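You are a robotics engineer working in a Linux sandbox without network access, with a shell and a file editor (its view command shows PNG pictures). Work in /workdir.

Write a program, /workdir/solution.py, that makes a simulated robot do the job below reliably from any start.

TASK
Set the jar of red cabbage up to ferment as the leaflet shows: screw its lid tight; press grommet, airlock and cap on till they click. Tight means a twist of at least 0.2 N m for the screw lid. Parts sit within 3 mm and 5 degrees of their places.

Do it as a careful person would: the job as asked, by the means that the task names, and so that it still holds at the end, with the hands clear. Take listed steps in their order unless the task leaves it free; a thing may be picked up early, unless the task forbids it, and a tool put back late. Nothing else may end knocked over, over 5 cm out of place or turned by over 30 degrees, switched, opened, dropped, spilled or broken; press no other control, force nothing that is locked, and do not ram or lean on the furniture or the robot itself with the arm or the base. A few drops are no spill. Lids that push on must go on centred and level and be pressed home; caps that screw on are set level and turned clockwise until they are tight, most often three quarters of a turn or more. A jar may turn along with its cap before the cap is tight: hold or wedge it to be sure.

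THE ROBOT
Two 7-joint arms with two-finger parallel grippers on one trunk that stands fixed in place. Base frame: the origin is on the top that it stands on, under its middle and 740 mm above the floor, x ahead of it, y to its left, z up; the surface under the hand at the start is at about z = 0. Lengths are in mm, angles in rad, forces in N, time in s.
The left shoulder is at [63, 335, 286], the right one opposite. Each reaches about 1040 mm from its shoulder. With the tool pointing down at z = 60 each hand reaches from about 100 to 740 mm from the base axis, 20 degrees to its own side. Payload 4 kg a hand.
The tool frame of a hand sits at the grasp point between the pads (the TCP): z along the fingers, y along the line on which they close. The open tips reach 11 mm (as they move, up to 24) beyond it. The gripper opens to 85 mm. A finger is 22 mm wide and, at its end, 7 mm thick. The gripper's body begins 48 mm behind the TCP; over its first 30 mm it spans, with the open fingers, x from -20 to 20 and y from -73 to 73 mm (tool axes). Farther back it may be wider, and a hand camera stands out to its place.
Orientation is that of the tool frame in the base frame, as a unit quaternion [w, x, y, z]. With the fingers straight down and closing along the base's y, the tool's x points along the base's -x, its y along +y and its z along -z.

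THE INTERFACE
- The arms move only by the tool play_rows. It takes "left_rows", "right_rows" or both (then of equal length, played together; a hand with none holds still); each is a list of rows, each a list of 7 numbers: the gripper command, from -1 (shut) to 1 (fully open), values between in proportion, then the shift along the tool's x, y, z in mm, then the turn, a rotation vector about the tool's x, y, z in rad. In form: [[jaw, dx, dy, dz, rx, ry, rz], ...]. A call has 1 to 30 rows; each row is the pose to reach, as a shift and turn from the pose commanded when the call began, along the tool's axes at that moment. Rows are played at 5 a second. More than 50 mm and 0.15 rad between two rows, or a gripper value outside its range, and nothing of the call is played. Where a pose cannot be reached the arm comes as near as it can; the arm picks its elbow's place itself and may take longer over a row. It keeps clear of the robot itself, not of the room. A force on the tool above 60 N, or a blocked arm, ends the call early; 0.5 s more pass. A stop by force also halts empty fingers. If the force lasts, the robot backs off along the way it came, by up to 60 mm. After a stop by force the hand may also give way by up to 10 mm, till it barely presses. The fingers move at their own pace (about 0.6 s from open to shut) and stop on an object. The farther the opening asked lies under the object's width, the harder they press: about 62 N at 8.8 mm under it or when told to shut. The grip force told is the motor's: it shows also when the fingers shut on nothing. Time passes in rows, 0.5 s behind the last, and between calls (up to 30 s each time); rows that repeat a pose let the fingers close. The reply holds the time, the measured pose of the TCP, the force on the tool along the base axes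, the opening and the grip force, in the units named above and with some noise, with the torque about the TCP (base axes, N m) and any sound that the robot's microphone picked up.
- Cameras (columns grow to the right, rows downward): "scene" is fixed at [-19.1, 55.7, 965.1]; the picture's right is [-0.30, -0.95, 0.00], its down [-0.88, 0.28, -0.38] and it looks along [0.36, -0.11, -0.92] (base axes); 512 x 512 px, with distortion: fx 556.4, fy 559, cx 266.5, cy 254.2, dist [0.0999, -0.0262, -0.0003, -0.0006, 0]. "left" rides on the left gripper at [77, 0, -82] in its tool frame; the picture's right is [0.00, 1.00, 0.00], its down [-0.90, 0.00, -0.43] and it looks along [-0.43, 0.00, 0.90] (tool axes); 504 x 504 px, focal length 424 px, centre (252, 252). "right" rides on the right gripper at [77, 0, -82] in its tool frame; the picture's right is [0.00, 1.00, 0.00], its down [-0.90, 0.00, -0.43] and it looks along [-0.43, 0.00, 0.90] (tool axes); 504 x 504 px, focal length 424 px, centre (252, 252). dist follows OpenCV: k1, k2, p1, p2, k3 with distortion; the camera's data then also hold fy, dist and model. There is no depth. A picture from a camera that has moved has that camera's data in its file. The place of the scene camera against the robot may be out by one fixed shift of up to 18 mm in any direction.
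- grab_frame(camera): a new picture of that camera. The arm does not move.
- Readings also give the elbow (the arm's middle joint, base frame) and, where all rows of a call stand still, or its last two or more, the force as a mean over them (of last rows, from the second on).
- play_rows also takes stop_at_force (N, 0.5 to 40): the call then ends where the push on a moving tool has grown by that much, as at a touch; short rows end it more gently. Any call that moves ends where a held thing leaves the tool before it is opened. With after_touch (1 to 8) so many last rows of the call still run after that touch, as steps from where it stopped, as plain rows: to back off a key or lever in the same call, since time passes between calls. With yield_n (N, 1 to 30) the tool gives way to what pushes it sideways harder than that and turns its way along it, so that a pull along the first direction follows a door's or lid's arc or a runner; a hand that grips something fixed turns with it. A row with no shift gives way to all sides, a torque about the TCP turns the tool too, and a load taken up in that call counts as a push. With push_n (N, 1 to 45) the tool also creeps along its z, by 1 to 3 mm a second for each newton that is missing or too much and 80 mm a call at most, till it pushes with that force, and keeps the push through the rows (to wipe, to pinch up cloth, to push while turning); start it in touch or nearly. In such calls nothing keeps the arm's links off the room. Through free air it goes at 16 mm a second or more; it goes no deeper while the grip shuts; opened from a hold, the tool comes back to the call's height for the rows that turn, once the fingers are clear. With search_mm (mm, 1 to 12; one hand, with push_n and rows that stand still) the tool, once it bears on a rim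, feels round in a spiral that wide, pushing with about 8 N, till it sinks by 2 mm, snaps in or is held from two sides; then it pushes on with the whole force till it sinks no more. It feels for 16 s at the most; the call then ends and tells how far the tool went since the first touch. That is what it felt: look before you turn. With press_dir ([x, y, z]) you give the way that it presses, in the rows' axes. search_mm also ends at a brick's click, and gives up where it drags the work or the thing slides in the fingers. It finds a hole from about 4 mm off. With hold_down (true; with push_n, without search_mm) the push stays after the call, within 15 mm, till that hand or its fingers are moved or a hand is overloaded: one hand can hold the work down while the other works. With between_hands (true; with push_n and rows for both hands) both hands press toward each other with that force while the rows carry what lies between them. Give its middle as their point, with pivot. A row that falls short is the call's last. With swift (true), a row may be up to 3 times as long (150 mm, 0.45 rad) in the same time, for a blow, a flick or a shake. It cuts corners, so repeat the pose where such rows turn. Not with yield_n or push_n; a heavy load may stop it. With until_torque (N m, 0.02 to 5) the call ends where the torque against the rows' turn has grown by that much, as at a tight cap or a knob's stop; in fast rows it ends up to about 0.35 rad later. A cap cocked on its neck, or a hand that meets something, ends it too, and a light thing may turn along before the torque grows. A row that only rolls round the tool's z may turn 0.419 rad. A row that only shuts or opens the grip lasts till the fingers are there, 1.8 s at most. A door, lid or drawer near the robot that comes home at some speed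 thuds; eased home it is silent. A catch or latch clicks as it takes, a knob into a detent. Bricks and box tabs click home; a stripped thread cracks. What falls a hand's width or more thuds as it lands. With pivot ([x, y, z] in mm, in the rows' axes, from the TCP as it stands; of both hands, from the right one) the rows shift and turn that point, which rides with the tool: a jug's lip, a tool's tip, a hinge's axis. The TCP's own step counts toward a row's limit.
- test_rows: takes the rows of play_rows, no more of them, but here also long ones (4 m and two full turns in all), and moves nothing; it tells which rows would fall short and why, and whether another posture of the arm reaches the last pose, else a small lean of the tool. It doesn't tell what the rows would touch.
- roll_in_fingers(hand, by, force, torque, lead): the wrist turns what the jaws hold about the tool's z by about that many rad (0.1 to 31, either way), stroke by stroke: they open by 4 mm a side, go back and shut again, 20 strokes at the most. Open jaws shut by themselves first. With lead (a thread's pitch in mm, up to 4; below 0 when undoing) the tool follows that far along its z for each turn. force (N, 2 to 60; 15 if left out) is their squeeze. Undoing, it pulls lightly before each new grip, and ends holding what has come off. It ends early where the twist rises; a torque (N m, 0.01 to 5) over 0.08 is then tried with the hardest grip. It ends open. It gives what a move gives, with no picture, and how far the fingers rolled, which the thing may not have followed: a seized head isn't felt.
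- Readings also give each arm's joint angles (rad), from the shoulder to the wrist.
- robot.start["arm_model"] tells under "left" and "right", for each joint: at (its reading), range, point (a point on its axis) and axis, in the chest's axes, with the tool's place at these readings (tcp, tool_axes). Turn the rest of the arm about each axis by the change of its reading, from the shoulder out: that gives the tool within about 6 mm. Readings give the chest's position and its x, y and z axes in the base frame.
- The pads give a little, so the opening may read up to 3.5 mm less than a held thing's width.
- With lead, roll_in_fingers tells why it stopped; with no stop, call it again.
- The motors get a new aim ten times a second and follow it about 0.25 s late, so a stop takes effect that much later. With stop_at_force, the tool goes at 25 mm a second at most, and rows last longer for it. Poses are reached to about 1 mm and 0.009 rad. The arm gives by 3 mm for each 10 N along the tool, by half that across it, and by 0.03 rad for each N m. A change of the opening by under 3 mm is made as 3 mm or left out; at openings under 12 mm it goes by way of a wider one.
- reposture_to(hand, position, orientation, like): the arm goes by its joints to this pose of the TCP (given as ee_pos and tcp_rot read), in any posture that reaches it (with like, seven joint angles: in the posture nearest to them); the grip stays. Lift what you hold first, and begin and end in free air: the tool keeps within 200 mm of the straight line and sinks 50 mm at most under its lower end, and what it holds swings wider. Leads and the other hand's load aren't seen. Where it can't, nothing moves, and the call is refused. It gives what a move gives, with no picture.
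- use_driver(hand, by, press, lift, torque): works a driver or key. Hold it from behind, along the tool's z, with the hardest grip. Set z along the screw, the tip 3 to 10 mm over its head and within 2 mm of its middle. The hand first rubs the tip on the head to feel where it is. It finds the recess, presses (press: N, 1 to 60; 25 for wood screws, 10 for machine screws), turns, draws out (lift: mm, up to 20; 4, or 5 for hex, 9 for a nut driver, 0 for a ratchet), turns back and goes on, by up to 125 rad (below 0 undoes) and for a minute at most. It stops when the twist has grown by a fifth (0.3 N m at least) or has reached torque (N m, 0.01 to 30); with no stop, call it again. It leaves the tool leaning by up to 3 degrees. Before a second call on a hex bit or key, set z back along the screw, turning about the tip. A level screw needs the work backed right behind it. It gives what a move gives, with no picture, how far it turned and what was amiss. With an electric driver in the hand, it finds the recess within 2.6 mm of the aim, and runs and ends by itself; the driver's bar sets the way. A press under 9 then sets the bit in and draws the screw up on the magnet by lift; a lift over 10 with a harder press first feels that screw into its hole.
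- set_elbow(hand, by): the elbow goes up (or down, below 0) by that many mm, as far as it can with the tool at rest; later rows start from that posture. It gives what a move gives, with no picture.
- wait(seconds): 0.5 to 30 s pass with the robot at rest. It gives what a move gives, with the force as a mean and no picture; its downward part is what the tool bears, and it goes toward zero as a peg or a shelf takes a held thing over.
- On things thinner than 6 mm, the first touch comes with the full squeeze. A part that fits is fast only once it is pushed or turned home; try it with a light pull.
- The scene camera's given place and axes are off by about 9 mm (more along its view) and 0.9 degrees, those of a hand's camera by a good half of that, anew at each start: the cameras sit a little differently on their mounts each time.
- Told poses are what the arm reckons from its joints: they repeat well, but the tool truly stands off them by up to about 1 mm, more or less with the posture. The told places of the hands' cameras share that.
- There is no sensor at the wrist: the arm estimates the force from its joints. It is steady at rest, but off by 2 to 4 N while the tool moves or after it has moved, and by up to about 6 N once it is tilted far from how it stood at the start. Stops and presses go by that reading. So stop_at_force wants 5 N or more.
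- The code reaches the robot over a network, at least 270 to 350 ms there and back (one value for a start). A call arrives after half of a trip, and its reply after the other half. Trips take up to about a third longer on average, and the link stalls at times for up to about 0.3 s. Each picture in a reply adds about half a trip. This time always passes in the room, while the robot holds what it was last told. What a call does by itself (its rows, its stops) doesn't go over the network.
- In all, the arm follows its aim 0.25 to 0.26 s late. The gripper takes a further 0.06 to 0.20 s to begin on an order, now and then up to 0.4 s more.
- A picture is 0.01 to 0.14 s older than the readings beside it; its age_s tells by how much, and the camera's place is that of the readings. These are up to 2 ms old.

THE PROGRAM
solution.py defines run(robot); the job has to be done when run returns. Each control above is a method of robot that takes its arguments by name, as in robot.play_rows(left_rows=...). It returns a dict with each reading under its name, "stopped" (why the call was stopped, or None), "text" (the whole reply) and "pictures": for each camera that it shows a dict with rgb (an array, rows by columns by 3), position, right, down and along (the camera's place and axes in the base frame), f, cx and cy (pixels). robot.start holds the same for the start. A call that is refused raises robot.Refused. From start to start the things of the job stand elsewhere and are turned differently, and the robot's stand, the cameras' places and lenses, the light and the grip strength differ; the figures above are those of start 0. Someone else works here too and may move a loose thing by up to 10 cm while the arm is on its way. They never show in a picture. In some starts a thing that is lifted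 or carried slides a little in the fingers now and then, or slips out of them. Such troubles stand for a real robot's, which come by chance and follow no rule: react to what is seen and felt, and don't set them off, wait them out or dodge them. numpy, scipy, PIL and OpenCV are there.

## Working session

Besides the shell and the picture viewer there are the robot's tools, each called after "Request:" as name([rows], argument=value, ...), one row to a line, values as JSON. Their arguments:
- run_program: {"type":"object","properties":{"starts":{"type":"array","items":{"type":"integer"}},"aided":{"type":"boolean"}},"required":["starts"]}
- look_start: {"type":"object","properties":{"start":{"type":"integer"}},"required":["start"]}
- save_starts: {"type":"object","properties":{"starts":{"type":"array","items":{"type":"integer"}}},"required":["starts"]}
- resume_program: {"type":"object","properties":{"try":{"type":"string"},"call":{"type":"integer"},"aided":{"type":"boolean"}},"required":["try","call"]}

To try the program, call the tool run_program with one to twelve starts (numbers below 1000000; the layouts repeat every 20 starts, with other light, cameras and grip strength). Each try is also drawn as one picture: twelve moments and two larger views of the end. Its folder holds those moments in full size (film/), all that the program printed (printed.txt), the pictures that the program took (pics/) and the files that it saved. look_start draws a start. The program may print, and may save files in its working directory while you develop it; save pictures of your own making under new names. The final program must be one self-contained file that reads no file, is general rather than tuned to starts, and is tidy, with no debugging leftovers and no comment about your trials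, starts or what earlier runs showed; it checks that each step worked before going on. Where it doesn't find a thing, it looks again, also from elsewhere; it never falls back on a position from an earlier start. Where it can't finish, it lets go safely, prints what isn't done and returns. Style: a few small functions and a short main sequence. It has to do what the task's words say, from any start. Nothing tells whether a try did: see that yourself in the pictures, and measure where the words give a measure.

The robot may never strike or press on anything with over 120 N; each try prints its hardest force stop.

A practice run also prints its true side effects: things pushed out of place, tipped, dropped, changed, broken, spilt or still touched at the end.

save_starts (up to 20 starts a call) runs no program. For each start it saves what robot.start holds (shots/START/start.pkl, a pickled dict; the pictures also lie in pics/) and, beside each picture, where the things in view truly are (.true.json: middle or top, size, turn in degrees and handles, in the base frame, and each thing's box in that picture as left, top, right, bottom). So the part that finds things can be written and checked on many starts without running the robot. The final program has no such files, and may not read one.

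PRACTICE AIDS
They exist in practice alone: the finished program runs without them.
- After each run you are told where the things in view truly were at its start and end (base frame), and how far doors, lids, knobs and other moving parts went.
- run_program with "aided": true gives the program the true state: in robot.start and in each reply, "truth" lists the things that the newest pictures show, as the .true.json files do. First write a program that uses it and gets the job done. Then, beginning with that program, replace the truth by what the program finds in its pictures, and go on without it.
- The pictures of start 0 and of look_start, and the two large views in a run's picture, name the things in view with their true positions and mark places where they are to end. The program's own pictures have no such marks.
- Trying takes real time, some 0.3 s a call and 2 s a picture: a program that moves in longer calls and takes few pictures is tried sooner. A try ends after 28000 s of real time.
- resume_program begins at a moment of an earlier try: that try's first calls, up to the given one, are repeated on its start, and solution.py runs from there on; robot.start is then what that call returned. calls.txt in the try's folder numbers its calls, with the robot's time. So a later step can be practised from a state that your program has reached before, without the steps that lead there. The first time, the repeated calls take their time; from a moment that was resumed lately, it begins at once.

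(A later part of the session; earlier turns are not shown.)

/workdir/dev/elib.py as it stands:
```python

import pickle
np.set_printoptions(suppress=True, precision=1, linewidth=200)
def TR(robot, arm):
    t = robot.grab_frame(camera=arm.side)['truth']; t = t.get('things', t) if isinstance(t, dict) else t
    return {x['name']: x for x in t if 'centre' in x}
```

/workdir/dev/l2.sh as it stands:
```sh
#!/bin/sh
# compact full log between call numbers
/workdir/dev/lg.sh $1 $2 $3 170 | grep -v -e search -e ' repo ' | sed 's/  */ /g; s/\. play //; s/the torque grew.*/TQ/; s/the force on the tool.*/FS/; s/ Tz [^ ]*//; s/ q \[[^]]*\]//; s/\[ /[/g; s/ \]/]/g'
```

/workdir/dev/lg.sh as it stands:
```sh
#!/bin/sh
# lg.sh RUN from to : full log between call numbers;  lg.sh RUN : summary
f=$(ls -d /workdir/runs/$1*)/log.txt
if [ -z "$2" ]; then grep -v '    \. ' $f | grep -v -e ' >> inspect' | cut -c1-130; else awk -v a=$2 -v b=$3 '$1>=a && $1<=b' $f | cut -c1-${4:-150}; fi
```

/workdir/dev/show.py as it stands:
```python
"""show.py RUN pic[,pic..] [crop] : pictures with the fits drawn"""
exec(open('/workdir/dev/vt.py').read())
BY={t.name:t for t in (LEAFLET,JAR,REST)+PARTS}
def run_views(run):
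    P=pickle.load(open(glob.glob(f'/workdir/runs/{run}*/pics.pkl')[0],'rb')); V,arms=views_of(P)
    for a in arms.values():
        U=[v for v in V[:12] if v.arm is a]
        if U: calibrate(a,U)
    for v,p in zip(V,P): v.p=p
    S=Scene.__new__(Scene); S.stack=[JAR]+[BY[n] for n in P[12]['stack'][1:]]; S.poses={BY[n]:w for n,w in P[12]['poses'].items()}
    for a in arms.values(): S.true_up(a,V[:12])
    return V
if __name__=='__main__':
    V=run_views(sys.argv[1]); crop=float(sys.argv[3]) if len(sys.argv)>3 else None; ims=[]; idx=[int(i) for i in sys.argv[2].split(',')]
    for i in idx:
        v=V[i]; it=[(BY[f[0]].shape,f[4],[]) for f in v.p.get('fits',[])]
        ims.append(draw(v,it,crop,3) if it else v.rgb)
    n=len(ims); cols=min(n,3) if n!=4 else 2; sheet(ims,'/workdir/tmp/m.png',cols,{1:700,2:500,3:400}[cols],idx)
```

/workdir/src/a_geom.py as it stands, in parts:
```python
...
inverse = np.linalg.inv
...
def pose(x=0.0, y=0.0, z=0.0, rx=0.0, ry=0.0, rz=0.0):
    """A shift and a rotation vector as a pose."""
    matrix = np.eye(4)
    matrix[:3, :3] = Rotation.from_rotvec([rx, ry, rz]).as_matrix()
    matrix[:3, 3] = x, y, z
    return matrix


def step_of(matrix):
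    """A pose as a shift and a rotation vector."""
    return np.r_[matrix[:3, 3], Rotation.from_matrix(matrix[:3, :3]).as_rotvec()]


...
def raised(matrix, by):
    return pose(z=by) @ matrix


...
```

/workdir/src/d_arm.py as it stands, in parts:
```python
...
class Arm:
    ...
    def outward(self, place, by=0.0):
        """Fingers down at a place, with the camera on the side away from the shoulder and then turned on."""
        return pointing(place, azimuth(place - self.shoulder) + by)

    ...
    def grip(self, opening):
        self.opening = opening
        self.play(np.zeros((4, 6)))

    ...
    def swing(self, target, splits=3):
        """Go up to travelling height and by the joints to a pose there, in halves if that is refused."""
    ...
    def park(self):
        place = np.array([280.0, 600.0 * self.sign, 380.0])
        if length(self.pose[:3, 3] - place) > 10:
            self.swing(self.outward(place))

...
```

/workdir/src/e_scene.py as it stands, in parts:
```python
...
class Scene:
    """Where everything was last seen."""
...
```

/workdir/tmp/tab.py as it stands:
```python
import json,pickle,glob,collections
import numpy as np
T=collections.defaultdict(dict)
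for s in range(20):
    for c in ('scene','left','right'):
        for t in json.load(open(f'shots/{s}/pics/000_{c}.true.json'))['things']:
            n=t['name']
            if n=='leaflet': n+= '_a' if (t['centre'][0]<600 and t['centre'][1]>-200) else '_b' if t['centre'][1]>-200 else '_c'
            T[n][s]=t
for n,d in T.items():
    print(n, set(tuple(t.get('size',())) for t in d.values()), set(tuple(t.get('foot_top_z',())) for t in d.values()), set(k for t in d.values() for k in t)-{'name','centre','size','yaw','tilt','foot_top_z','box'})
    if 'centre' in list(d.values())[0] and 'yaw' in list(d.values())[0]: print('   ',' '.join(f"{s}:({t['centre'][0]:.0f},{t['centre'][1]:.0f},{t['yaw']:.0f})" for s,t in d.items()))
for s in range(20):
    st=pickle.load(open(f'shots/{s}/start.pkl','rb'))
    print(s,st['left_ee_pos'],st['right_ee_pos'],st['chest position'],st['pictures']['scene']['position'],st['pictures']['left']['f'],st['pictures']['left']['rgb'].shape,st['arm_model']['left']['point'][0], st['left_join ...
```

Request:
run_program(starts=[7,8,11,12,13,14], aided=true)

```text
start 7: the program ran to its end; ended at 1310 s after 435 calls; force stops 0; side effects: none; picture: runs/039_start7/film.png
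truly, at the start (base frame, mm): jar of red cabbage middle [332.0, -30.0, 70.0], turned -96.0 degrees; press grid middle [327.0, -224.0, 16.0], turned 162.0 degrees; stoneware weight middle [454.0, -225.0, 13.0], turned 5.0 degrees; sealing ring middle [191.0, 99.0, 19.0], turned -89.0 degrees; float middle [351.0, 204.0, 17.0], turned -148.0 degrees; screw lid middle [161.0, -118.0, 22.0], turned -126.0 degrees; grommet middle [302.0, 75.0, 36.0], turned -89.0 degrees; airlock cup middle [174.0, 239.0, 18.0], turned 97.0 degrees; airlock cap middle [273.0, 218.0, 8.0], turned 98.0 degrees; leaflet middle [529.0, 80.0, 133.0], turned -90.0 degrees; drying rest middle [236.0, 100.0, 17.0], turned -89.0 degrees; leaflet middle [721.0, 130.0, 133.0], turned 90.0 degrees
truly, at the end (base frame, mm): jar of red cabbage middle [333.0, -30.0, 70.0], turned -96.0 degrees; float middle [351.0, 204.0, 17.0], turned -148.0 degrees; screw lid middle [333.0, -30.0, 142.0], turned 46.0 degrees; grommet middle [333.0, -30.0, 166.0], turned -90.0 degrees; airlock cap middle [273.0, 218.0, 8.0], turned 98.0 degrees; knurled nut middle [255.0, -540.0, 205.0], turned -90.0 degrees; copper hopper middle [255.0, -540.0, 144.0], turned -90.0 degrees; coffee mill middle [255.0, -540.0, 103.0], turned -90.0 degrees; scrap tray middle [240.0, -705.0, 14.0], turned -90.0 degrees; leaflet middle [529.0, -690.0, 133.0], turned -90.0 degrees; new burr middle [220.0, -410.0, 41.0], turned -90.0 degrees
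airlock cup: the screw lid is not where it was
airlock cup: the screw lid is not where it was
airlock cup: the screw lid is not where it was
airlock cup: the screw lid is not where it was
airlock cup: the screw lid is not where it was
airlock cup: the screw lid is not where it was
airlock cup: the screw lid is not where it was
Not done: airlock cup, float, airlock cap

start 8: the program ran to its end; ended at 862 s after 345 calls; force stops 0; side effects: none; picture: runs/039_start8/film.png
truly, at the start (base frame, mm): jar of red cabbage middle [321.0, -73.0, 70.0], turned -92.0 degrees; press grid middle [373.0, -202.0, 16.0], turned -74.0 degrees; stoneware weight middle [384.0, -309.0, 13.0], turned 98.0 degrees; sealing ring middle [262.0, 86.0, 19.0], turned -89.0 degrees; float middle [308.0, 173.0, 17.0], turned -101.0 degrees; screw lid middle [218.0, -301.0, 22.0], turned -82.0 degrees; grommet middle [372.0, 61.0, 36.0], turned -89.0 degrees; airlock cup middle [171.0, 66.0, 18.0], turned 84.0 degrees; airlock cap middle [255.0, 205.0, 8.0], turned 87.0 degrees; leaflet middle [529.0, 30.0, 133.0], turned -90.0 degrees; drying rest middle [307.0, 87.0, 17.0], turned -89.0 degrees; orange t-shirt middle [757.0, -319.0, 36.0], its own corners (two of the hem, then the upper outer ends) [[836.0, -314.0, 5.0], [764.0, -322.0, 5.0], [708.0, -221.0, 5.0], [812.0, -396.0, 5.0]], the middle of its top edge [673.0, -296.0, 9.0], 20% lying open; enamel basin middle [760.0, -310.0, 40.0], turned 90.0 degrees; leaflet middle [721.0, 80.0, 133.0], turned 90.0 degrees; new burr middle [220.0, -460.0, 41.0], turned -90.0 degrees
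truly, at the end (base frame, mm): jar of red cabbage middle [322.0, -74.0, 70.0], turned -93.0 degrees; stoneware weight middle [325.0, -74.0, 122.0], turned 93.0 degrees; float middle [322.0, -73.0, 204.0], turned -102.0 degrees; screw lid middle [322.0, -74.0, 142.0], turned 89.0 degrees; grommet middle [322.0, -74.0, 166.0], turned -87.0 degrees; airlock cup middle [322.0, -74.0, 190.0], turned 149.0 degrees; airlock cap middle [322.0, -74.0, 222.0], turned 87.0 degrees; knurled nut middle [255.0, -590.0, 205.0], turned -90.0 degrees; copper hopper middle [255.0, -590.0, 144.0], turned -90.0 degrees; coffee mill middle [255.0, -590.0, 103.0], turned -90.0 degrees; grounds drawer middle [237.0, -590.0, 44.0], turned -90.0 degrees; new burr middle [220.0, -460.0, 41.0], turned -90.0 degrees; scrap tray middle [240.0, -755.0, 14.0], turned -90.0 degrees; leaflet middle [529.0, -740.0, 133.0], turned -90.0 degrees
grommet: it stuck 6 mm too high

start 11: the program ran to its end; ended at 814 s after 326 calls; force stops 0; side effects: none; picture: runs/039_start11/film.png
truly, at the start (base frame, mm): jar of red cabbage middle [326.0, -54.0, 70.0], turned -81.0 degrees; press grid middle [462.0, -209.0, 16.0], turned -41.0 degrees; stoneware weight middle [320.0, -312.0, 13.0], turned -94.0 degrees; sealing ring middle [229.0, 86.0, 19.0], turned -94.0 degrees; float middle [174.0, -2.0, 17.0], turned 116.0 degrees; screw lid middle [308.0, -203.0, 22.0], turned -34.0 degrees; grommet middle [337.0, 52.0, 36.0], turned -94.0 degrees; airlock cup middle [278.0, 252.0, 18.0], turned 2.0 degrees; airlock cap middle [154.0, 222.0, 8.0], turned 166.0 degrees; leaflet middle [520.0, 78.0, 133.0], turned -89.0 degrees; drying rest middle [274.0, 83.0, 17.0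], turned -94.0 degrees; leaflet middle [721.0, 130.0, 133.0], turned 90.0 degrees; new burr middle [220.0, -410.0, 41.0], turned -90.0 degrees; orange t-shirt middle [757.0, -269.0, 36.0], its own corners (two of the hem, then the upper outer ends) [[836.0, -264.0, 5.0], [764.0, -272.0, 5.0], [708.0, -171.0, 5.0], [812.0, -346.0, 5.0]], the middle of its top edge [673.0, -246.0, 9.0], 20% lying open; enamel basin middle [760.0, -260.0, 40.0], turned 90.0 degrees
truly, at the end (base frame, mm): jar of red cabbage middle [327.0, -54.0, 70.0], turned -81.0 degrees; stoneware weight middle [326.0, -53.0, 122.0], turned -90.0 degrees; float middle [328.0, -52.0, 204.0], turned 119.0 degrees; screw lid middle [327.0, -54.0, 142.0], turned 140.0 degrees; grommet middle [327.0, -54.0, 166.0], turned -91.0 degrees; airlock cup middle [327.0, -54.0, 190.0], turned 150.0 degrees; airlock cap middle [327.0, -54.0, 222.0], turned 166.0 degrees; knurled nut middle [255.0, -540.0, 205.0], turned -90.0 degrees; copper hopper middle [255.0, -540.0, 144.0], turned -90.0 degrees; coffee mill middle [255.0, -540.0, 103.0], turned -90.0 degrees; scrap tray middle [240.0, -705.0, 14.0], turned -90.0 degrees; leaflet middle [529.0, -690.0, 133.0], turned -90.0 degrees; new burr middle [220.0, -410.0, 41.0], turned -90.0 degrees

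start 12: the program ran to its end; ended at 796 s after 332 calls; force stops 0; side effects: none; picture: runs/039_start12/film.png
truly, at the start (base frame, mm): jar of red cabbage middle [332.0, -77.0, 70.0], turned -84.0 degrees; press grid middle [114.0, -13.0, 16.0], turned 24.0 degrees; stoneware weight middle [308.0, -264.0, 13.0], turned -128.0 degrees; sealing ring middle [260.0, 50.0, 19.0], turned -90.0 degrees; float middle [153.0, 191.0, 17.0], turned -82.0 degrees; screw lid middle [193.0, -205.0, 22.0], turned 80.0 degrees; grommet middle [370.0, 23.0, 36.0], turned -90.0 degrees; airlock cup middle [165.0, 123.0, 18.0], turned 10.0 degrees; airlock cap middle [272.0, 148.0, 8.0], turned -20.0 degrees; leaflet middle [521.0, 42.0, 133.0], turned -92.0 degrees; drying rest middle [305.0, 50.0, 17.0], turned -90.0 degrees; leaflet middle [721.0, 80.0, 133.0], turned 90.0 degrees; new burr middle [220.0, -460.0, 41.0], turned -90.0 degrees
truly, at the end (base frame, mm): jar of red cabbage middle [333.0, -77.0, 70.0], turned -84.0 degrees; float middle [334.0, -76.0, 204.0], turned -81.0 degrees; screw lid middle [333.0, -77.0, 142.0], turned -108.0 degrees; grommet middle [333.0, -77.0, 166.0], turned -85.0 degrees; airlock cup middle [333.0, -77.0, 190.0], turned -180.0 degrees; airlock cap middle [333.0, -77.0, 222.0], turned -19.0 degrees; knurled nut middle [255.0, -590.0, 205.0], turned -90.0 degrees; copper hopper middle [255.0, -590.0, 144.0], turned -90.0 degrees; coffee mill middle [255.0, -590.0, 103.0], turned -90.0 degrees; new burr middle [220.0, -460.0, 41.0], turned -90.0 degrees; scrap tray middle [240.0, -755.0, 14.0], turned -90.0 degrees; leaflet middle [529.0, -740.0, 133.0], turned -90.0 degrees

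start 13: the program ran to its end; ended at 783 s after 330 calls; force stops 0; side effects: none; picture: runs/039_start13/film.png
truly, at the start (base frame, mm): jar of red cabbage middle [278.0, -98.0, 70.0], turned -90.0 degrees; press grid middle [291.0, -205.0, 16.0], turned -93.0 degrees; stoneware weight middle [127.0, -58.0, 13.0], turned 61.0 degrees; sealing ring middle [238.0, 49.0, 19.0], turned -88.0 degrees; float middle [216.0, 220.0, 17.0], turned -10.0 degrees; screw lid middle [329.0, -359.0, 22.0], turned -29.0 degrees; grommet middle [349.0, 26.0, 36.0], turned -88.0 degrees; airlock cup middle [369.0, 127.0, 18.0], turned 158.0 degrees; airlock cap middle [280.0, 273.0, 8.0], turned 170.0 degrees; leaflet middle [507.0, 38.0, 133.0], turned -88.0 degrees; drying rest middle [283.0, 51.0, 17.0], turned -88.0 degrees; leaflet middle [721.0, 80.0, 133.0], turned 90.0 degrees
truly, at the end (base frame, mm): jar of red cabbage middle [279.0, -99.0, 70.0], turned -90.0 degrees; stoneware weight middle [281.0, -100.0, 122.0], turned 61.0 degrees; float middle [281.0, -98.0, 204.0], turned -11.0 degrees; screw lid middle [279.0, -99.0, 142.0], turned 143.0 degrees; grommet middle [279.0, -99.0, 166.0], turned -90.0 degrees; airlock cup middle [279.0, -99.0, 190.0], turned 120.0 degrees; airlock cap middle [279.0, -99.0, 222.0], turned 170.0 degrees; knurled nut middle [255.0, -590.0, 205.0], turned -90.0 degrees; copper hopper middle [255.0, -590.0, 144.0], turned -90.0 degrees; coffee mill middle [255.0, -590.0, 103.0], turned -90.0 degrees; new burr middle [220.0, -460.0, 41.0], turned -90.0 degrees; scrap tray middle [240.0, -755.0, 14.0], turned -90.0 degrees; leaflet middle [529.0, -740.0, 133.0], turned -90.0 degrees

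start 14: the program ran to its end; ended at 206 s after 74 calls; force stops 0; side effects: none; picture: runs/039_start14/film.png
truly, at the start (base frame, mm): jar of red cabbage middle [340.0, -56.0, 70.0], turned -75.0 degrees; press grid middle [96.0, -217.0, 16.0], turned 29.0 degrees; stoneware weight middle [428.0, -205.0, 13.0], turned -98.0 degrees; sealing ring middle [222.0, 86.0, 19.0], turned -91.0 degrees; float middle [204.0, 287.0, 17.0], turned 165.0 degrees; screw lid middle [117.0, -102.0, 22.0], turned 103.0 degrees; grommet middle [331.0, 57.0, 36.0], turned -91.0 degrees; airlock cup middle [379.0, 196.0, 18.0], turned 45.0 degrees; airlock cap middle [112.0, 138.0, 8.0], turned 95.0 degrees; leaflet middle [529.0, 80.0, 133.0], turned -90.0 degrees; leaflet middle [721.0, 130.0, 133.0], turned 90.0 degrees; drying rest middle [267.0, 85.0, 17.0], turned -91.0 degrees
truly, at the end (base frame, mm): jar of red cabbage middle [340.0, -56.0, 70.0], turned -75.0 degrees; press grid middle [96.0, -217.0, 16.0], turned 29.0 degrees; stoneware weight middle [428.0, -205.0, 13.0], turned -98.0 degrees; sealing ring middle [222.0, 86.0, 19.0], turned -91.0 degrees; float middle [204.0, 287.0, 17.0], turned 165.0 degrees; screw lid middle [117.0, -102.0, 22.0], turned 103.0 degrees; grommet middle [331.0, 57.0, 36.0], turned -91.0 degrees; airlock cup middle [379.0, 196.0, 18.0], turned 45.0 degrees; airlock cap middle [112.0, 138.0, 8.0], turned 95.0 degrees; knurled nut middle [255.0, -540.0, 205.0], turned -90.0 degrees; copper hopper middle [255.0, -540.0, 144.0], turned -90.0 degrees; coffee mill middle [255.0, -540.0, 103.0], turned -90.0 degrees; grounds drawer middle [237.0, -540.0, 44.0], turned -90.0 degrees; scrap tray middle [240.0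, -705.0, 14.0], turned -90.0 degrees; leaflet middle [529.0, -690.0, 133.0], turned -90.0 degrees; new burr middle [220.0, -410.0, 41.0], turned -90.0 degrees
press grid: the arm fell short
press grid: the arm fell short
press grid: the arm fell short
press grid: the arm fell short
press grid: the arm fell short
press grid: the arm fell short
press grid: the arm fell short
Not done: press grid, weight, sealing ring, screw lid, grommet, airlock cup, float, airlock cap
```

```bash
cd /workdir; dev/lg.sh 039_start7 | tail -70
```

```text
274   744 >> set_on  right airlock cup
278   775 fit pic56 airlock cup 0.36/36/37 moved [0. 0. 0.] tilt 0.0 err [ 0.1  1.3 -1.1] true [363.0, 21.0, 227.0] tilt 0
278   775 fit pic56 screw lid 0.00 moved [0. 0. 0.] tilt 0.0 err [ 0.4 -0.   0. ] true [333.0, -30.0, 142.0] tilt 0
278   775 !! set_on the screw lid is not where it was
279   779 >> put_back  right airlock cup
281   780   REFUSED reposture_to it found no way there; nothing moved
287   803 >> survey  
316   889 search leaflet (array([531.3,  79.7, 133. ]), 0)  44 27 27 26 25 30
316   889 search screw lid (array([333.8, -30.4, 142. ]), 0)  48 0
316   889 search drying rest (array([236.6,  99.6,  17. ]), 0)  67 26 8 26 19 12
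316   889 search airlock cup (array([172.4, 237.1,  18. ]), 90)  24 12 0 2 11 4 21 14 3 0 13 3
316   889 search float (array([350.9, 204.2,  17. ]), 0)  56
316   889 search airlock cap (array([272.9, 217.6,   7.5]), 0)  57
316   889 >> take  airlock cup
319   916 fit pic69 airlock cup 0.57 moved [0.8 1.2 0. ] tilt 90.0 err [ 1.6 -0.7  0. ] true [172.0, 239.0, 18.0] tilt 90
319   916 fit pic69 airlock cup 0.37 moved [1.9 1.5 0. ] tilt 90.0 err [-1.  22.3  0. ] true [172.0, 239.0, 18.0] tilt 90
319   916 fit pic69 airlock cup 0.57 moved [0.8 1.2 0. ] tilt 90.0 err [ 1.6 -0.7  0. ] true [172.0, 239.0, 18.0] tilt 90
321   918 fit pic70 airlock cup 0.56 moved [-0.1 -0.3  0. ] tilt 90.0 err [ 1.4 -1.   0. ] true [172.0, 239.0, 18.0] tilt 90
321   918 fit pic70 airlock cup 0.40 moved [-0.2  0.1  0. ] tilt 90.0 err [-1.2 22.4  0. ] true [172.0, 239.0, 18.0] tilt 90
321   918 fit pic70 airlock cup 0.56 moved [-0.1 -0.3  0. ] tilt 90.0 err [ 1.4 -1.   0. ] true [172.0, 239.0, 18.0] tilt 90
325   928 >> set_on  right airlock cup
327   931   REFUSED reposture_to it found no way there; nothing moved
331   944 fit pic71 airlock cup 0.31/31/35 moved [ 0.2 -0.  -0.3] tilt 0.0 err [ 0.8  1.  -1.3] true [363.0, 21.0, 227.0] tilt 0
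331   944 fit pic71 screw lid 0.00 moved [0. 0. 0.] tilt 0.0 err [ 0.8 -0.4  0. ] true [333.0, -30.0, 142.0] tilt 0
331   944 !! set_on the screw lid is not where it was
332   948 >> survey  
347   992 search leaflet (array([531. ,  81.1, 133. ]), 0)  37 37 48 7 37 5
347   992 search screw lid (array([333.2, -30. , 142. ]), 0)  44 0
347   992 search drying rest (array([236.3,  99.7,  17. ]), 0)  68 29 10 29 21 68
347   992 search airlock cup (array([  83.9, -307.4,   32.7]), 88)  0 9 2 0 7 5 24 10 8 25 3 4
347   992 search float (array([350.7, 204.3,  17. ]), 0)  60
347   992 search airlock cap (array([272.8, 217.7,   7.5]), 0)  60
347   992 >> set_on  right airlock cup
351  1023 fit pic78 airlock cup 0.33/32/34 moved [ 0. -0.  0.] tilt 0.0 err [ 0.2  1.4 -1. ] true [363.0, 21.0, 227.0] tilt 0
351  1023 fit pic78 screw lid 0.00 moved [0. 0. 0.] tilt 0.0 err [ 0.2 -0.   0. ] true [333.0, -30.0, 142.0] tilt 0
351  1023 !! set_on the screw lid is not where it was
352  1027 >> survey  
367  1071 search leaflet (array([531. ,  81.4, 133. ]), 0)  39 51 38 8 37 7
367  1071 search screw lid (array([333.3, -29.9, 142. ]), 0)  45 0
367  1071 search drying rest (array([236.4,  99.6,  17. ]), 0)  70 29 9 30 22 17
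367  1071 search airlock cup (array([449.9, 277.5,   6.6]), 85)  8 11 -2 0 5 5 11 4 0 21 3 4
367  1071 search float (array([350.8, 204.1,  17. ]), 0)  62
367  1071 search airlock cap (array([272.8, 217.6,   7.5]), 0)  61
367  1071 >> set_on  right airlock cup
371  1103 fit pic85 airlock cup 0.33/33/34 moved [ 0. -0.  0.] tilt 0.0 err [ 0.1  0.8 -1.1] true [363.0, 22.0, 227.0] tilt 0
371  1103 fit pic85 screw lid 0.00 moved [0. 0. 0.] tilt 0.0 err [0.3 0.1 0. ] true [333.0, -30.0, 142.0] tilt 0
371  1103 !! set_on the screw lid is not where it was
372  1107 >> put_back  right airlock cup
374  1108   REFUSED reposture_to it found no way there; nothing moved
380  1131 >> survey  
409  1216 search leaflet (array([531.2,  79.9, 133. ]), 0)  45 28 29 27 25 31
409  1216 search screw lid (array([333.6, -30.4, 142. ]), 0)  48 0
409  1216 search drying rest (array([236.5,  99.5,  17. ]), 0)  66 26 8 27 20 16
409  1216 search airlock cup (array([169.6, 237. ,  18. ]), 90)  24 11 7 7 11 0 21 2 14 3 22 9
409  1216 search float (array([350.9, 204.2,  17. ]), 0)  57
409  1216 search airlock cap (array([272.9, 217.6,   7.5]), 0)  56
409  1216 >> take  airlock cup
412  1244 fit pic98 airlock cup 0.57 moved [0.6 1.2 0. ] tilt 90.0 err [ 1.7 -0.8  0. ] true [169.0, 239.0, 18.0] tilt 90
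412  1244 fit pic98 airlock cup 0.37 moved [1.9 1.4 0. ] tilt 90.0 err [-0.8 22.2  0. ] true [169.0, 239.0, 18.0] tilt 90
412  1244 fit pic98 airlock cup 0.57 moved [0.6 1.2 0. ] tilt 90.0 err [ 1.7 -0.8  0. ] true [169.0, 239.0, 18.0] tilt 90
414  1247 fit pic99 airlock cup 0.59 moved [ 0.1 -0.2  0. ] tilt 90.0 err [ 1.7 -1.   0. ] true [169.0, 239.0, 18.0] tilt 90
414  1247 fit pic99 airlock cup 0.42 moved [-0.1  0.2  0. ] tilt 90.0 err [-0.9 22.3  0. ] true [169.0, 239.0, 18.0] tilt 90
414  1247 fit pic99 airlock cup 0.59 moved [ 0.1 -0.2  0. ] tilt 90.0 err [ 1.7 -1.   0. ] true [169.0, 239.0, 18.0] tilt 90
418  1256 >> set_on  right airlock cup
420  1259   REFUSED reposture_to it found no way there; nothing moved
424  1273 fit pic100 airlock cup 0.34/34/36 moved [ 0.1  0.1 -0.6] tilt 0.0 err [ 0.3  1.3 -1.4] true [363.0, 21.0, 227.0] tilt 0
424  1273 fit pic100 screw lid 0.00 moved [0. 0. 0.] tilt 0.0 err [ 0.6 -0.4  0. ] true [333.0, -30.0, 142.0] tilt 0
424  1273 !! set_on the screw lid is not where it was
425  1276 >> put_back  right airlock cup
427  1278   REFUSED reposture_to it found no way there; nothing moved
```

```bash
cd /workdir && dev/lg.sh 039_start14 25 45 200; grep -n "fell short\|short" runs/039_start14/calls.txt | head
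```

```text
 25    72    . repo r [ 289.9 -129.7  339.6] F [ 0.7  0.4 -1.4] Tz -0.16 w 85.2 g0 q [-0.4  0.5]   
 27    77    . repo r [ 289.9 -129.5  340. ] F [2.2 0.5 1.2] Tz -0.18 w 85.2 g0 q [-0.4  1.6]   
 29    81    . repo r [ 290.4 -129.9  339.4] F [ 2.8  1.6 -1.2] Tz -0.06 w 85.2 g0 q [-0.4  2.6]   
 30    81 search leaflet (array([531.9,  80.2, 133. ]), 0)  40 25 26 26 2 1
 30    81 search jar (array([339.8, -54.9,  70. ]), 0)  25
 30    81 search drying rest (array([267. ,  86.2,  17. ]), 0)  54 27 23 10 19 14
 30    81 search press grid (array([  96.2, -216.4,   15.5]), 0)  39
 30    81 search weight (array([ 428.4, -204.9,   12.5]), 0)  57
 30    81 search sealing ring (array([221.8,  87. ,  19.2]), 0)  39 0 0 0
 30    81 search screw lid (array([ 116.9, -102. ,   22. ]), 0)  59
 30    81 search grommet (array([331.2,  57.7,  36. ]), 0)  64 6
 30    81 search airlock cup (array([379.1, 197. ,  18. ]), 90)  34 30
 30    81 search float (array([203.7, 288.9,  17. ]), 0)  48
 30    81 search airlock cap (array([111.2, 139.2,   7.5]), 0)  51
 30    81 search leaflet (array([531.3,  80.3, 133. ]), 0)  49 35 32 34 25 32
 30    81 search jar (array([340.1, -54.8,  70. ]), 0)  27
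 30    81 search drying rest (array([267.1,  85.9,  17. ]), 0)  68 29 15 23 28 11
 30    81 search press grid (array([  96. , -216.4,   15.5]), 0)  50
 30    81 search weight (array([ 428.3, -204.7,   12.5]), 0)  61
 30    81 search sealing ring (array([221.9,  87. ,  19.2]), 0)  49 0 0 0 0 0
 30    81 search screw lid (array([ 117.1, -101.8,   22. ]), 0)  69
 30    81 search grommet (array([331.3,  57.6,  36. ]), 0)  82 5
 30    81 search airlock cup (array([378.8, 196.5,  18. ]), 90)  48 0 40 0
 30    81 search float (array([203.6, 288.4,  17. ]), 0)  59
 30    81 search airlock cap (array([111.6, 138.6,   7.5]), 0)  62
 30    81 >> take  press grid
 31   120    . repo r [ 279.8 -600.   379.9] F [1.  1.2 0.6] Tz -0.04 w 85.2 g0 q [0.1 0. ]   
 32   131    . repo l [  96.4 -216.4  339.8] F [2.7 0.7 0.2] Tz 0.08 w 85.2 g0 q [ 0.  -2.5]   
 33   133    . play l [  96.1 -216.3  227.1] F [0.3 1.6 0.7] Tz 0.07 w 26.1 g0 q [ 0.  -2.5]   
 34   134    . play l [  96.4 -216.2  226.4] F [-0.5  1.5  1.3] Tz 0.12 w 25.5 g0 q [ 0.  -2.5]   
 35   135    . play l [  96.4 -216.2  226.3] F [-0.3  1.2  1.2] Tz 0.11 w 25.5 g0 q [ 0.  -2.5]   
 35   135 !! take the arm fell short
 36   138    . play l [  96.2 -216.6  285.7] F [-1.2  2.1  0.5] Tz 0.22 w 25.5 g0 q [ 0.  -2.5]   
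 36   138 >> take  press grid
 37   140    . play l [  96. -216.  340.] F [-0.5  0.2 -0.6] Tz 0.04 w 25.5 g0 q [ 0.  -2.5]   
 38   141    . repo l [  96.  -216.1  340.1] F [-1.   0.3 -0.5] Tz 0.04 w 25.5 g0 q [ 0.  -2.5]   
 39   143    . play l [  96.4 -216.1  227.6] F [ 0.7  2.9 -0.8] Tz 0.13 w 26.1 g0 q [ 0.  -2.5]   
 40   144    . play l [  96.2 -216.   226.3] F [-0.1  2.3 -0.4] Tz 0.19 w 25.5 g0 q [ 0.  -2.5]   
 41   145    . play l [  96.2 -216.1  226.3] F [ 0.1  2.4 -0.7] Tz 0.2 w 25.5 g0 q [ 0.  -2.5]   
 41   145 !! take the arm fell short
 42   148    . play l [  95.9 -215.9  286.1] F [-2.2  1.6 -1.8] Tz 0.23 w 26.1 g0 q [ 0.  -2.5]   
 42   148 >> take  press grid
 43   150    . play l [  96.  -216.1  340.1] F [-0.6  0.2 -0.7] Tz 0.05 w 25.5 g0 q [ 0.  -2.5]   
 44   151    . repo l [  96.1 -216.2  339.9] F [-0.3  0.4 -0.6] Tz 0.05 w 25.5 g0 q [ 0.  -2.5]   
 45   153    . play l [  96.1 -216.4  228. ] F [ 0.3  1.8 -2.1] Tz 0.08 w 26.1 g0 q [ 0.  -2.5]   
```

```bash
cd /workdir && python dev/show.py 039_start7 55,56 && dev/l2.sh 039_start7 268 280; sed -n 30,36p runs/039_start14/calls.txt | cut -c1-400
```

```text
274 744 >> set_on right airlock cup
277 775 r [349.2 29.8 238.8] F [2.2 -3. 2.7] w 35.6 g17 
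278 775 fit pic56 airlock cup 0.36/36/37 moved [0. 0. 0.] tilt 0.0 err [0.1 1.3 -1.1] true [363.0, 21.0, 227.0] tilt 0
278 775 fit pic56 screw lid 0.00 moved [0. 0. 0.] tilt 0.0 err [0.4 -0. 0.] true [333.0, -30.0, 142.0] tilt 0
278 775 !! set_on the screw lid is not where it was
279 779 r [349.3 29.4 299.3] F [2.1 -0.4 0.2] w 35.6 g17 
279 779 >> put_back right airlock cup
280 780 r [349.5 30. 340.] F [1.4 0.8 -2.1] w 35.6 g18 
30 81.5 s grab_frame
31 120.1 s reposture_to
32 131.4 s reposture_to
33 133.3 s play_rows
34 134.3 s play_rows
35 135.3 s play_rows
36 138.2 s play_rows
```

View /workdir/tmp/m.png

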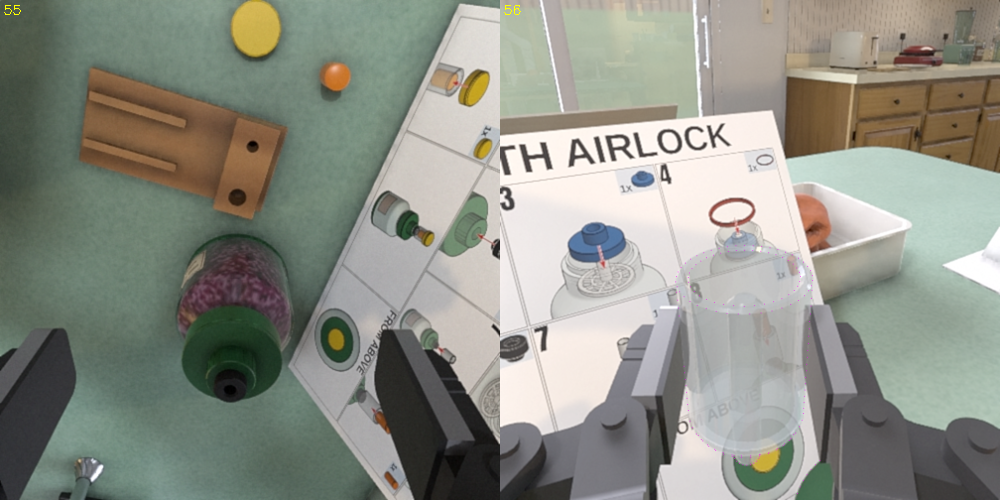

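View /workdir/runs/039_start14/film.png

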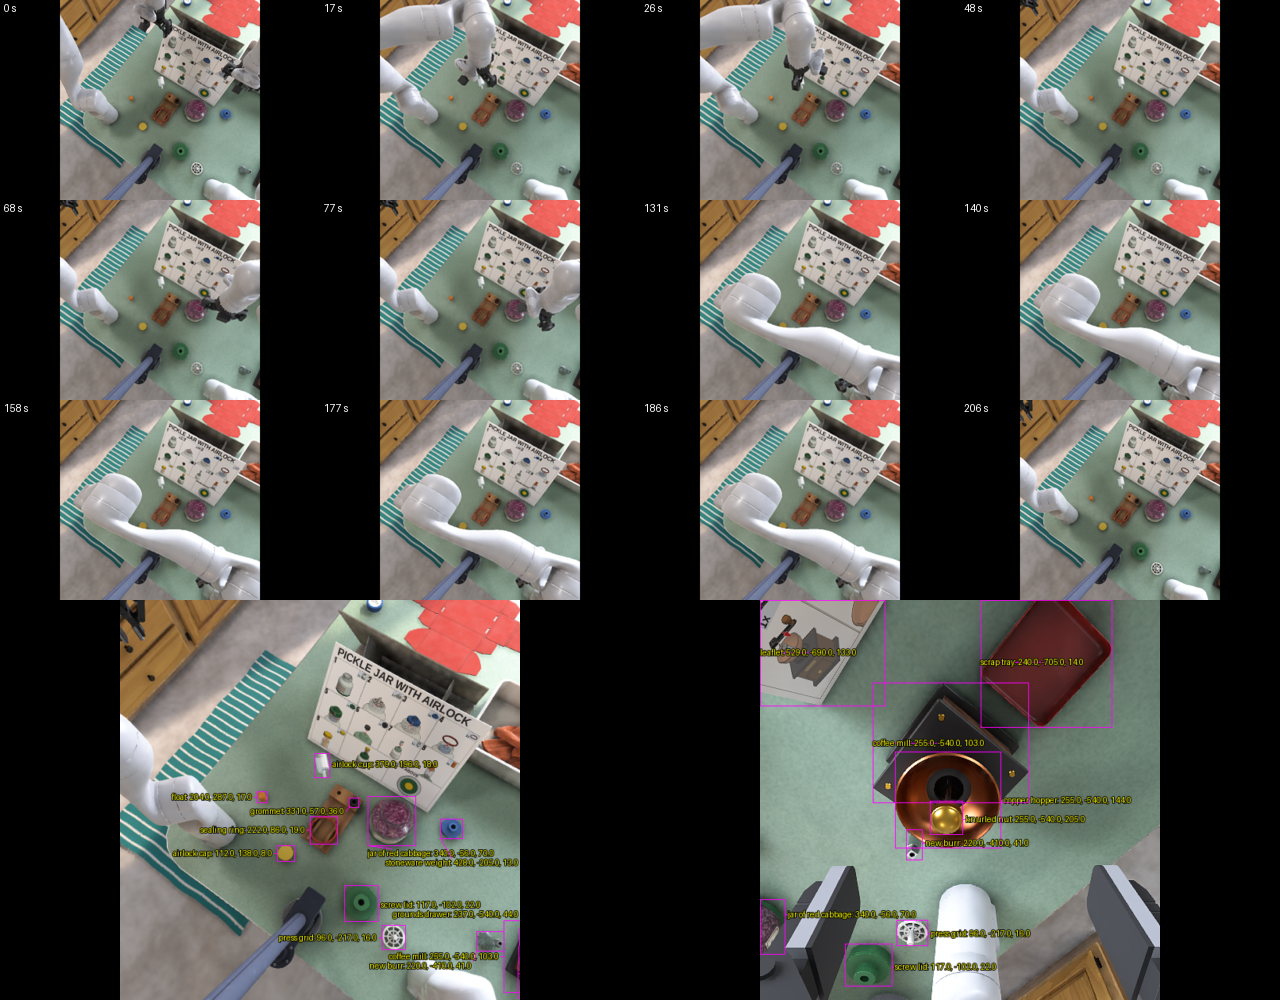

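```bash
cd /workdir && cat dev/exp.sh && python tmp/tab.py 2>/dev/null | head -24; cat > dev/e33.py <<'EOF'
def run(robot):
    S = Scene(robot); L, R = S.arms
    R.park()
    def test(arm, stops):
        rows = [[0.0, *map(float, step_of(inverse(arm.aim) @ s))] for s in stops]
        return robot.test_rows(**{arm.side + '_rows': rows})
    t = L.outward(np.array([96., -216, 340]), -2.5)
    L.swing(t)
    r = test(L, [raised(t, -z) for z in (60, 120, 180, 240, 310)])
    print({k: v for k, v in r.items() if not k.startswith(('left_', 'right_', 'chest'))})
    r = test(L, [pose(100, 0, -z) @ t for z in (60, 120, 180, 240, 310)])
    print({k: v for k, v in r.items() if not k.startswith(('left_', 'right_', 'chest'))})
    print(list(r))
EOF
dev/exp.sh dev/e33.py
```

```text
#!/bin/sh
cd /workdir; cat src/[a-g]_*.py dev/elib.py $1 > solution.py
jar of red cabbage {(116.0, 116.0, 140.0)} {(0.0, 140.0)} set()
    0:(268,-102,-90) 1:(280,-29,-88) 2:(325,14,-111) 3:(301,64,-95) 4:(297,-6,-87) 5:(269,-46,-83) 6:(284,-27,-68) 7:(332,-30,-96) 8:(321,-73,-92) 9:(306,48,-110) 10:(277,-50,-114) 11:(326,-54,-81) 12:(332,-77,-84) 13:(278,-98,-90) 14:(340,-56,-75) 15:(318,-42,-92) 16:(302,-60,-74) 17:(309,-63,-100) 18:(285,-114,-90) 19:(231,-90,-99)
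press grid {(58.0, 58.0, 31.0)} {(0.0, 31.0)} set()
    0:(478,-232,173) 1:(355,-247,-90) 2:(445,-201,171) 3:(403,-177,-14) 4:(333,-161,-104) 5:(280,-270,141) 6:(90,-75,-113) 7:(327,-224,162) 8:(373,-202,-74) 9:(387,-221,-110) 10:(379,-315,-102) 11:(462,-209,-41) 12:(114,-13,24) 13:(291,-205,-93) 14:(96,-217,29) 15:(363,-284,-21) 16:(155,-31,-132) 17:(376,-354,-65) 18:(319,-265,-62) 19:(308,-229,4)
stoneware weight {(56.0, 56.0, 25.0)} {(0.0, 25.0)} set()
    0:(384,-371,63) 1:(181,-161,-171) 2:(285,-226,79) 3:(305,-236,117) 4:(422,-168,27) 5:(95,-106,-92) 6:(473,-133,-168) 7:(454,-225,5) 8:(384,-309,98) 9:(458,-105,-165) 10:(441,-176,177) 11:(320,-312,-94) 12:(308,-264,-128) 13:(127,-58,61) 14:(428,-205,-98) 15:(176,-82,8) 16:(330,-241,-6) 17:(318,-266,-82) 18:(95,-184,174) 19:(400,-336,64)
sealing ring {(77.0, 77.0, 6.0)} {(16.0, 23.0)} set()
    0:(186,112,-90) 1:(260,100,-90) 2:(260,150,-90) 3:(256,210,-89) 4:(227,146,-76) 5:(141,109,-93) 6:(222,114,-85) 7:(191,99,-89) 8:(262,86,-89) 9:(179,219,-80) 10:(253,97,-92) 11:(229,86,-94) 12:(260,50,-90) 13:(238,49,-88) 14:(222,86,-91) 15:(197,103,-77) 16:(260,100,-90) 17:(242,122,-115) 18:(174,75,-111) 19:(183,47,-89)
float {(22.0, 22.0, 34.0)} {(0.0, 34.0)} set()
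    0:(430,-145,-90) 1:(182,239,13) 2:(166,223,-128) 3:(30,125,179) 4:(167,5,109) 5:(119,5,100) 6:(132,222,87) 7:(351,204,-148) 8:(308,173,-101) 9:(165,34,164) 10:(54,133,-127) 11:(174,-2,116) 12:(153,191,-82) 13:(216,220,-10) 14:(204,287,165) 15:(227,341,-160) 16:(164,260,156) 17:(162,248,-125) 18:(215,189,47)
screw lid {(86.0, 86.0, 44.0)} {(0.0, 44.0)} set()
    0:(301,-233,-8) 1:(226,-281,58) 2:(104,-133,-109) 3:(173,-60,178) 4:(125,-120,72) 5:(430,-237,81) 6:(211,-251,170) 7:(161,-118,-126) 8:(218,-301,-82) 9:(141,-84,-75) 10:(255,-264,-129) 11:(308,-203,-34) 12:(193,-205,80) 13:(329,-359,-29) 14:(117,-102,103) 15:(197,-258,76) 16:(232,-277,-178) 17:(152,-191,98) 18:(206,-262,-153) 19:(260,-343,76)
grommet {(26.0, 25.0, 18.0)} {(27.0, 45.0)} set()
    0:(296,86,-90) 1:(370,73,-90) 2:(370,123,-90) 3:(367,185,-89) 4:(340,147,-76) 5:(250,77,-93) 6:(334,97,-85) 7:(302,75,-89) 8:(372,61,-89) 9:(292,211,-80) 10:(362,66,-92) 11:(337,52,-94) 12:(370,23,-90) 13:(349,26,-88) 14:(331,57,-91) 15:(310,101,-77) 16:(370,73,-90) 17:(330,50,-115) 18:(267,11,-111) 19:(294,22,-89)
airlock cup {(36.0, 36.0, 71.0)} {(0.0, 36.0), (-3.0, 39.0), (-1.0, 37.0)} set()
    0:(321,183,48) 1:(247,191,142) 2:(249,238,-10) 3:(272,357,-53) 4:(183,288,88) 5:(335,265,159) 6:(319,245,-50) 7:(174,239,97) 8:(171,66,84) 9:(195,357,-113) 10:(102,121,23) 11:(278,252,2) 12:(165,123,10) 13:(369,127,158) 14:(379,196,45) 15:(266,305,-82) 16:(349,287,77) 17:(174,-38,-147) 18:(247,183,-73) 19:(208,-212,-115)
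airlock cap {(43.0, 43.0, 15.0)} {(0.0, 15.0)} set()
    0:(156,-37,179) 1:(134,-26,-89) 2:(200,-19,-127) 3:(192,56,24) 4:(331,289,153) 5:(148,207,-48) 6:(290,326,-120) 7:(273,218,98) 8:(255,205,87) 9:(319,374,43) 10:(295,275,13) 11:(154,222,166) 12:(272,148,-20) 13:(280,273,170) 14:(112,138,95) 15:(314,226,-90) 16:(315,193,69) 17:(321,258,-10) 18:(329,118,-32) 19:(77,200,112)
leaflet_a {(420.0, 193.0, 265.0)} {(0.0, 265.0)} set()
    0:(454,94,-90) 1:(529,80,-90) 2:(521,122,-92) 3:(518,166,-88) 4:(518,123,-90) 5:(523,61,-91) 6:(529,130,-90) 7:(529,80,-90) 8:(529,30,-90) 9:(529,180,-90) 10:(529,80,-90) 11:(520,78,-89) 12:(521,42,-92) 13:(507,38,-88) 14:(529,80,-90) 15:(529,80,-90) 16:(519,57,-88) 17:(525,68,-89) 18:(479,30,-90) 19:(467,4,-88)
new burr {(44.0, 44.0, 82.0)} {(0.0, 82.0)} set()
    0:(220,-460,-90) 2:(220,-360,-90) 8:(220,-460,-90) 11:(220,-410,-90) 12:(220,-460,-90)
coffee mill {(136.0, 136.0, 206.0)} {(0.0, 206.0)} set()
    0:(255,-590,-90)
```

Request:
run_program(starts=[14])

```text
start 14: the program ran to its end; ended at 18 s after 6 calls; force stops 0; side effects: none; picture: runs/040_start14/film.png
truly, at the start (base frame, mm): jar of red cabbage middle [340.0, -56.0, 70.0], turned -75.0 degrees; press grid middle [96.0, -217.0, 16.0], turned 29.0 degrees; stoneware weight middle [428.0, -205.0, 13.0], turned -98.0 degrees; sealing ring middle [222.0, 86.0, 19.0], turned -91.0 degrees; float middle [204.0, 287.0, 17.0], turned 165.0 degrees; screw lid middle [117.0, -102.0, 22.0], turned 103.0 degrees; grommet middle [331.0, 57.0, 36.0], turned -91.0 degrees; airlock cup middle [379.0, 196.0, 18.0], turned 45.0 degrees; airlock cap middle [112.0, 138.0, 8.0], turned 95.0 degrees; leaflet middle [529.0, 80.0, 133.0], turned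 -90.0 degrees; leaflet middle [721.0, 130.0, 133.0], turned 90.0 degrees; drying rest middle [267.0, 85.0, 17.0], turned -91.0 degrees
truly, at the end (base frame, mm): jar of red cabbage middle [340.0, -56.0, 70.0], turned -75.0 degrees; press grid middle [96.0, -217.0, 16.0], turned 29.0 degrees; stoneware weight middle [428.0, -205.0, 13.0], turned -98.0 degrees; sealing ring middle [222.0, 86.0, 19.0], turned -91.0 degrees; screw lid middle [117.0, -102.0, 22.0], turned 103.0 degrees; grommet middle [331.0, 57.0, 36.0], turned -91.0 degrees; airlock cup middle [379.0, 196.0, 18.0], turned 45.0 degrees; airlock cap middle [112.0, 138.0, 8.0], turned 95.0 degrees; knurled nut middle [255.0, -540.0, 205.0], turned -90.0 degrees; copper hopper middle [255.0, -540.0, 144.0], turned -90.0 degrees; coffee mill middle [255.0, -540.0, 103.0], turned -90.0 degrees; scrap tray middle [240.0, -705.0, 14.0], turned -90.0 degrees; new burr middle [220.0, -410.0, 41.0], turned -90.0 degrees; leaflet middle [529.0, -690.0, 133.0], turned -90.0 degrees
{'stopped': None, 'text': 'every row is in reach', 'every row is in reach': '', 'pictures': {}}
{'stopped': None, 'text': 'every row is in reach', 'every row is in reach': '', 'pictures': {}}
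['stopped', 'text', 'every row is in reach', 'pictures']
```

```bash
cd /workdir; cat > dev/e33.py <<'EOF'
def run(robot):
    S = Scene(robot); L, R = S.arms
    R.park()
    def test(arm, stops):
        rows = [[arm.opening / 42.5 - 1, *map(float, step_of(inverse(arm.aim) @ s))] for s in stops]
        return robot.test_rows(**{arm.side + '_rows': rows})['text']
    t = L.outward(np.array([96., -216, 340]), 2.5)
    L.swing(t); L.grip(26)
    print(test(L, [raised(t, -z) for z in (60, 120, 180, 240, 310)]))
    r = robot.play_rows(left_rows=[[26 / 42.5 - 1, 0, 0, z, 0, 0, 0] for z in range(20, 240, 20)])
    print(r['text'][:900])
EOF
dev/exp.sh dev/e33.py
```

```text
(no output)
```

Request:
run_program(starts=[14], aided=true)

```text
start 14: the program ran to its end; ended at 31 s after 7 calls; force stops 0; side effects: none; picture: runs/041_start14/film.png
truly, at the start (base frame, mm): jar of red cabbage middle [340.0, -56.0, 70.0], turned -75.0 degrees; press grid middle [96.0, -217.0, 16.0], turned 29.0 degrees; stoneware weight middle [428.0, -205.0, 13.0], turned -98.0 degrees; sealing ring middle [222.0, 86.0, 19.0], turned -91.0 degrees; float middle [204.0, 287.0, 17.0], turned 165.0 degrees; screw lid middle [117.0, -102.0, 22.0], turned 103.0 degrees; grommet middle [331.0, 57.0, 36.0], turned -91.0 degrees; airlock cup middle [379.0, 196.0, 18.0], turned 45.0 degrees; airlock cap middle [112.0, 138.0, 8.0], turned 95.0 degrees; leaflet middle [529.0, 80.0, 133.0], turned -90.0 degrees; leaflet middle [721.0, 130.0, 133.0], turned 90.0 degrees; drying rest middle [267.0, 85.0, 17.0], turned -91.0 degrees
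truly, at the end (base frame, mm): jar of red cabbage middle [340.0, -56.0, 70.0], turned -75.0 degrees; press grid middle [96.0, -217.0, 16.0], turned 29.0 degrees; stoneware weight middle [428.0, -205.0, 13.0], turned -98.0 degrees; sealing ring middle [222.0, 86.0, 19.0], turned -91.0 degrees; screw lid middle [117.0, -102.0, 22.0], turned 103.0 degrees; grommet middle [331.0, 57.0, 36.0], turned -91.0 degrees; airlock cup middle [379.0, 196.0, 18.0], turned 45.0 degrees; airlock cap middle [112.0, 138.0, 8.0], turned 95.0 degrees; knurled nut middle [255.0, -540.0, 205.0], turned -90.0 degrees; copper hopper middle [255.0, -540.0, 144.0], turned -90.0 degrees; new burr middle [220.0, -410.0, 41.0], turned -90.0 degrees; coffee mill middle [255.0, -540.0, 103.0], turned -90.0 degrees; grounds drawer middle [237.0, -540.0, 44.0], turned -90.0 degrees; scrap tray middle [240.0, -705.0, 14.0], turned -90.0 degrees; leaflet middle [529.0, -690.0, 133.0], turned -90.0 degrees; drying rest middle [267.0, 85.0, 17.0], turned -91.0 degrees
left hand would fall short: row 2, 3, 4, 5 (row 2: the arm would meet the other arm; short by 4.0 mm and 0.0 rad; another posture of the arm reaches the last pose)
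clock: 31.1
left_ee_pos: [95.8, -215.7, 223.2]
left_tcp_rot: [-0.001, 0.878, 0.478, -0.001]
left_contact_force: [0.8, 1.3, 1.9]
left_ft_torque: [-0.23, 0.08, -0.09]
left_gripper_width: 25.5
left_grasp_force: 0.0
left_joint angles: [1.499, 0.628, -0.003, 1.244, 0.0, 1.271, -2.501]
left_elbow: [83.0, 83.9, 626.0]
left hand out of reach, approached as far as the arm can: row 6 (row 6: the arm would meet the other arm; short by 4.0 mm and 0.0 rad)
right_ee_pos: [279.9, -600.4, 379.9]
right_tcp_rot: [-0.001, 0.904, -0.427, 0.0]
right_contact_force: [1.4, 0.4, -0.6]
right_ft_torque: [-0.14, 0.15, -0.09]
right_gripper_width: 85.2
right_grasp_force: 0.1
right_joint angles: [-0.843, 0.082, 0.056, 1.539, -0.007, 1.522, 0.016]
right_elbow: [79.1, -360.2, 705.0]
left joints allow a turn about the tool's z of: [0.524, -0.524]
chest position: [0.0, -0.1, 286.0]
chest axes: [[1.0, 0.0, 0.0], [0.0, 1.0,
```

```bash
cd /workdir && cat > dev/e34.py <<'EOF'
def run(robot):
    import pickle
    S = Scene(robot); out = []
    def test(arm, stops):
        rows = [[arm.opening / 42.5 - 1, *map(float, step_of(inverse(arm.aim) @ s))] for s in stops]
        return robot.test_rows(**{arm.side + '_rows': rows})['text']
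    for A, B in (S.arms, S.arms[::-1]):
        B.swing(B.outward(np.array([60., 680 * B.sign, 380])))
        for by in (-2.5, -1.57, 0.0, 1.57, 2.5):
            t = A.outward(np.array([140., -170 * A.sign, 340]), by)
            A.swing(t); A.grip(40)
            line = ''
            for ang in (0.1, 0.5, 0.9):
                for d in (95, 105, 115, 125, 135, 150, 170, 200):
                    p = B.shoulder + d * np.array([np.sin(ang), np.cos(ang) * A.sign, 0]); p[2] = 340
                    u = A.outward(p, by)
                    txt = test(A, [u] + [raised(u, -z) for z in (80, 160, 240, 320)])
                    out.append((A.side, by, ang, d, u, txt))
                    if 'every' in txt: line += ' %d' % d; break
                else: line += ' ---'
                if d > 95: line += '(' + out[-2][-1].split('(')[1][:40].replace('the arm would meet', '') + ')'
            print(A.side, by, line)
    pickle.dump(out, open('reach.pkl', 'wb'))
EOF
dev/exp.sh dev/e34.py
```

```text
(no output)
```

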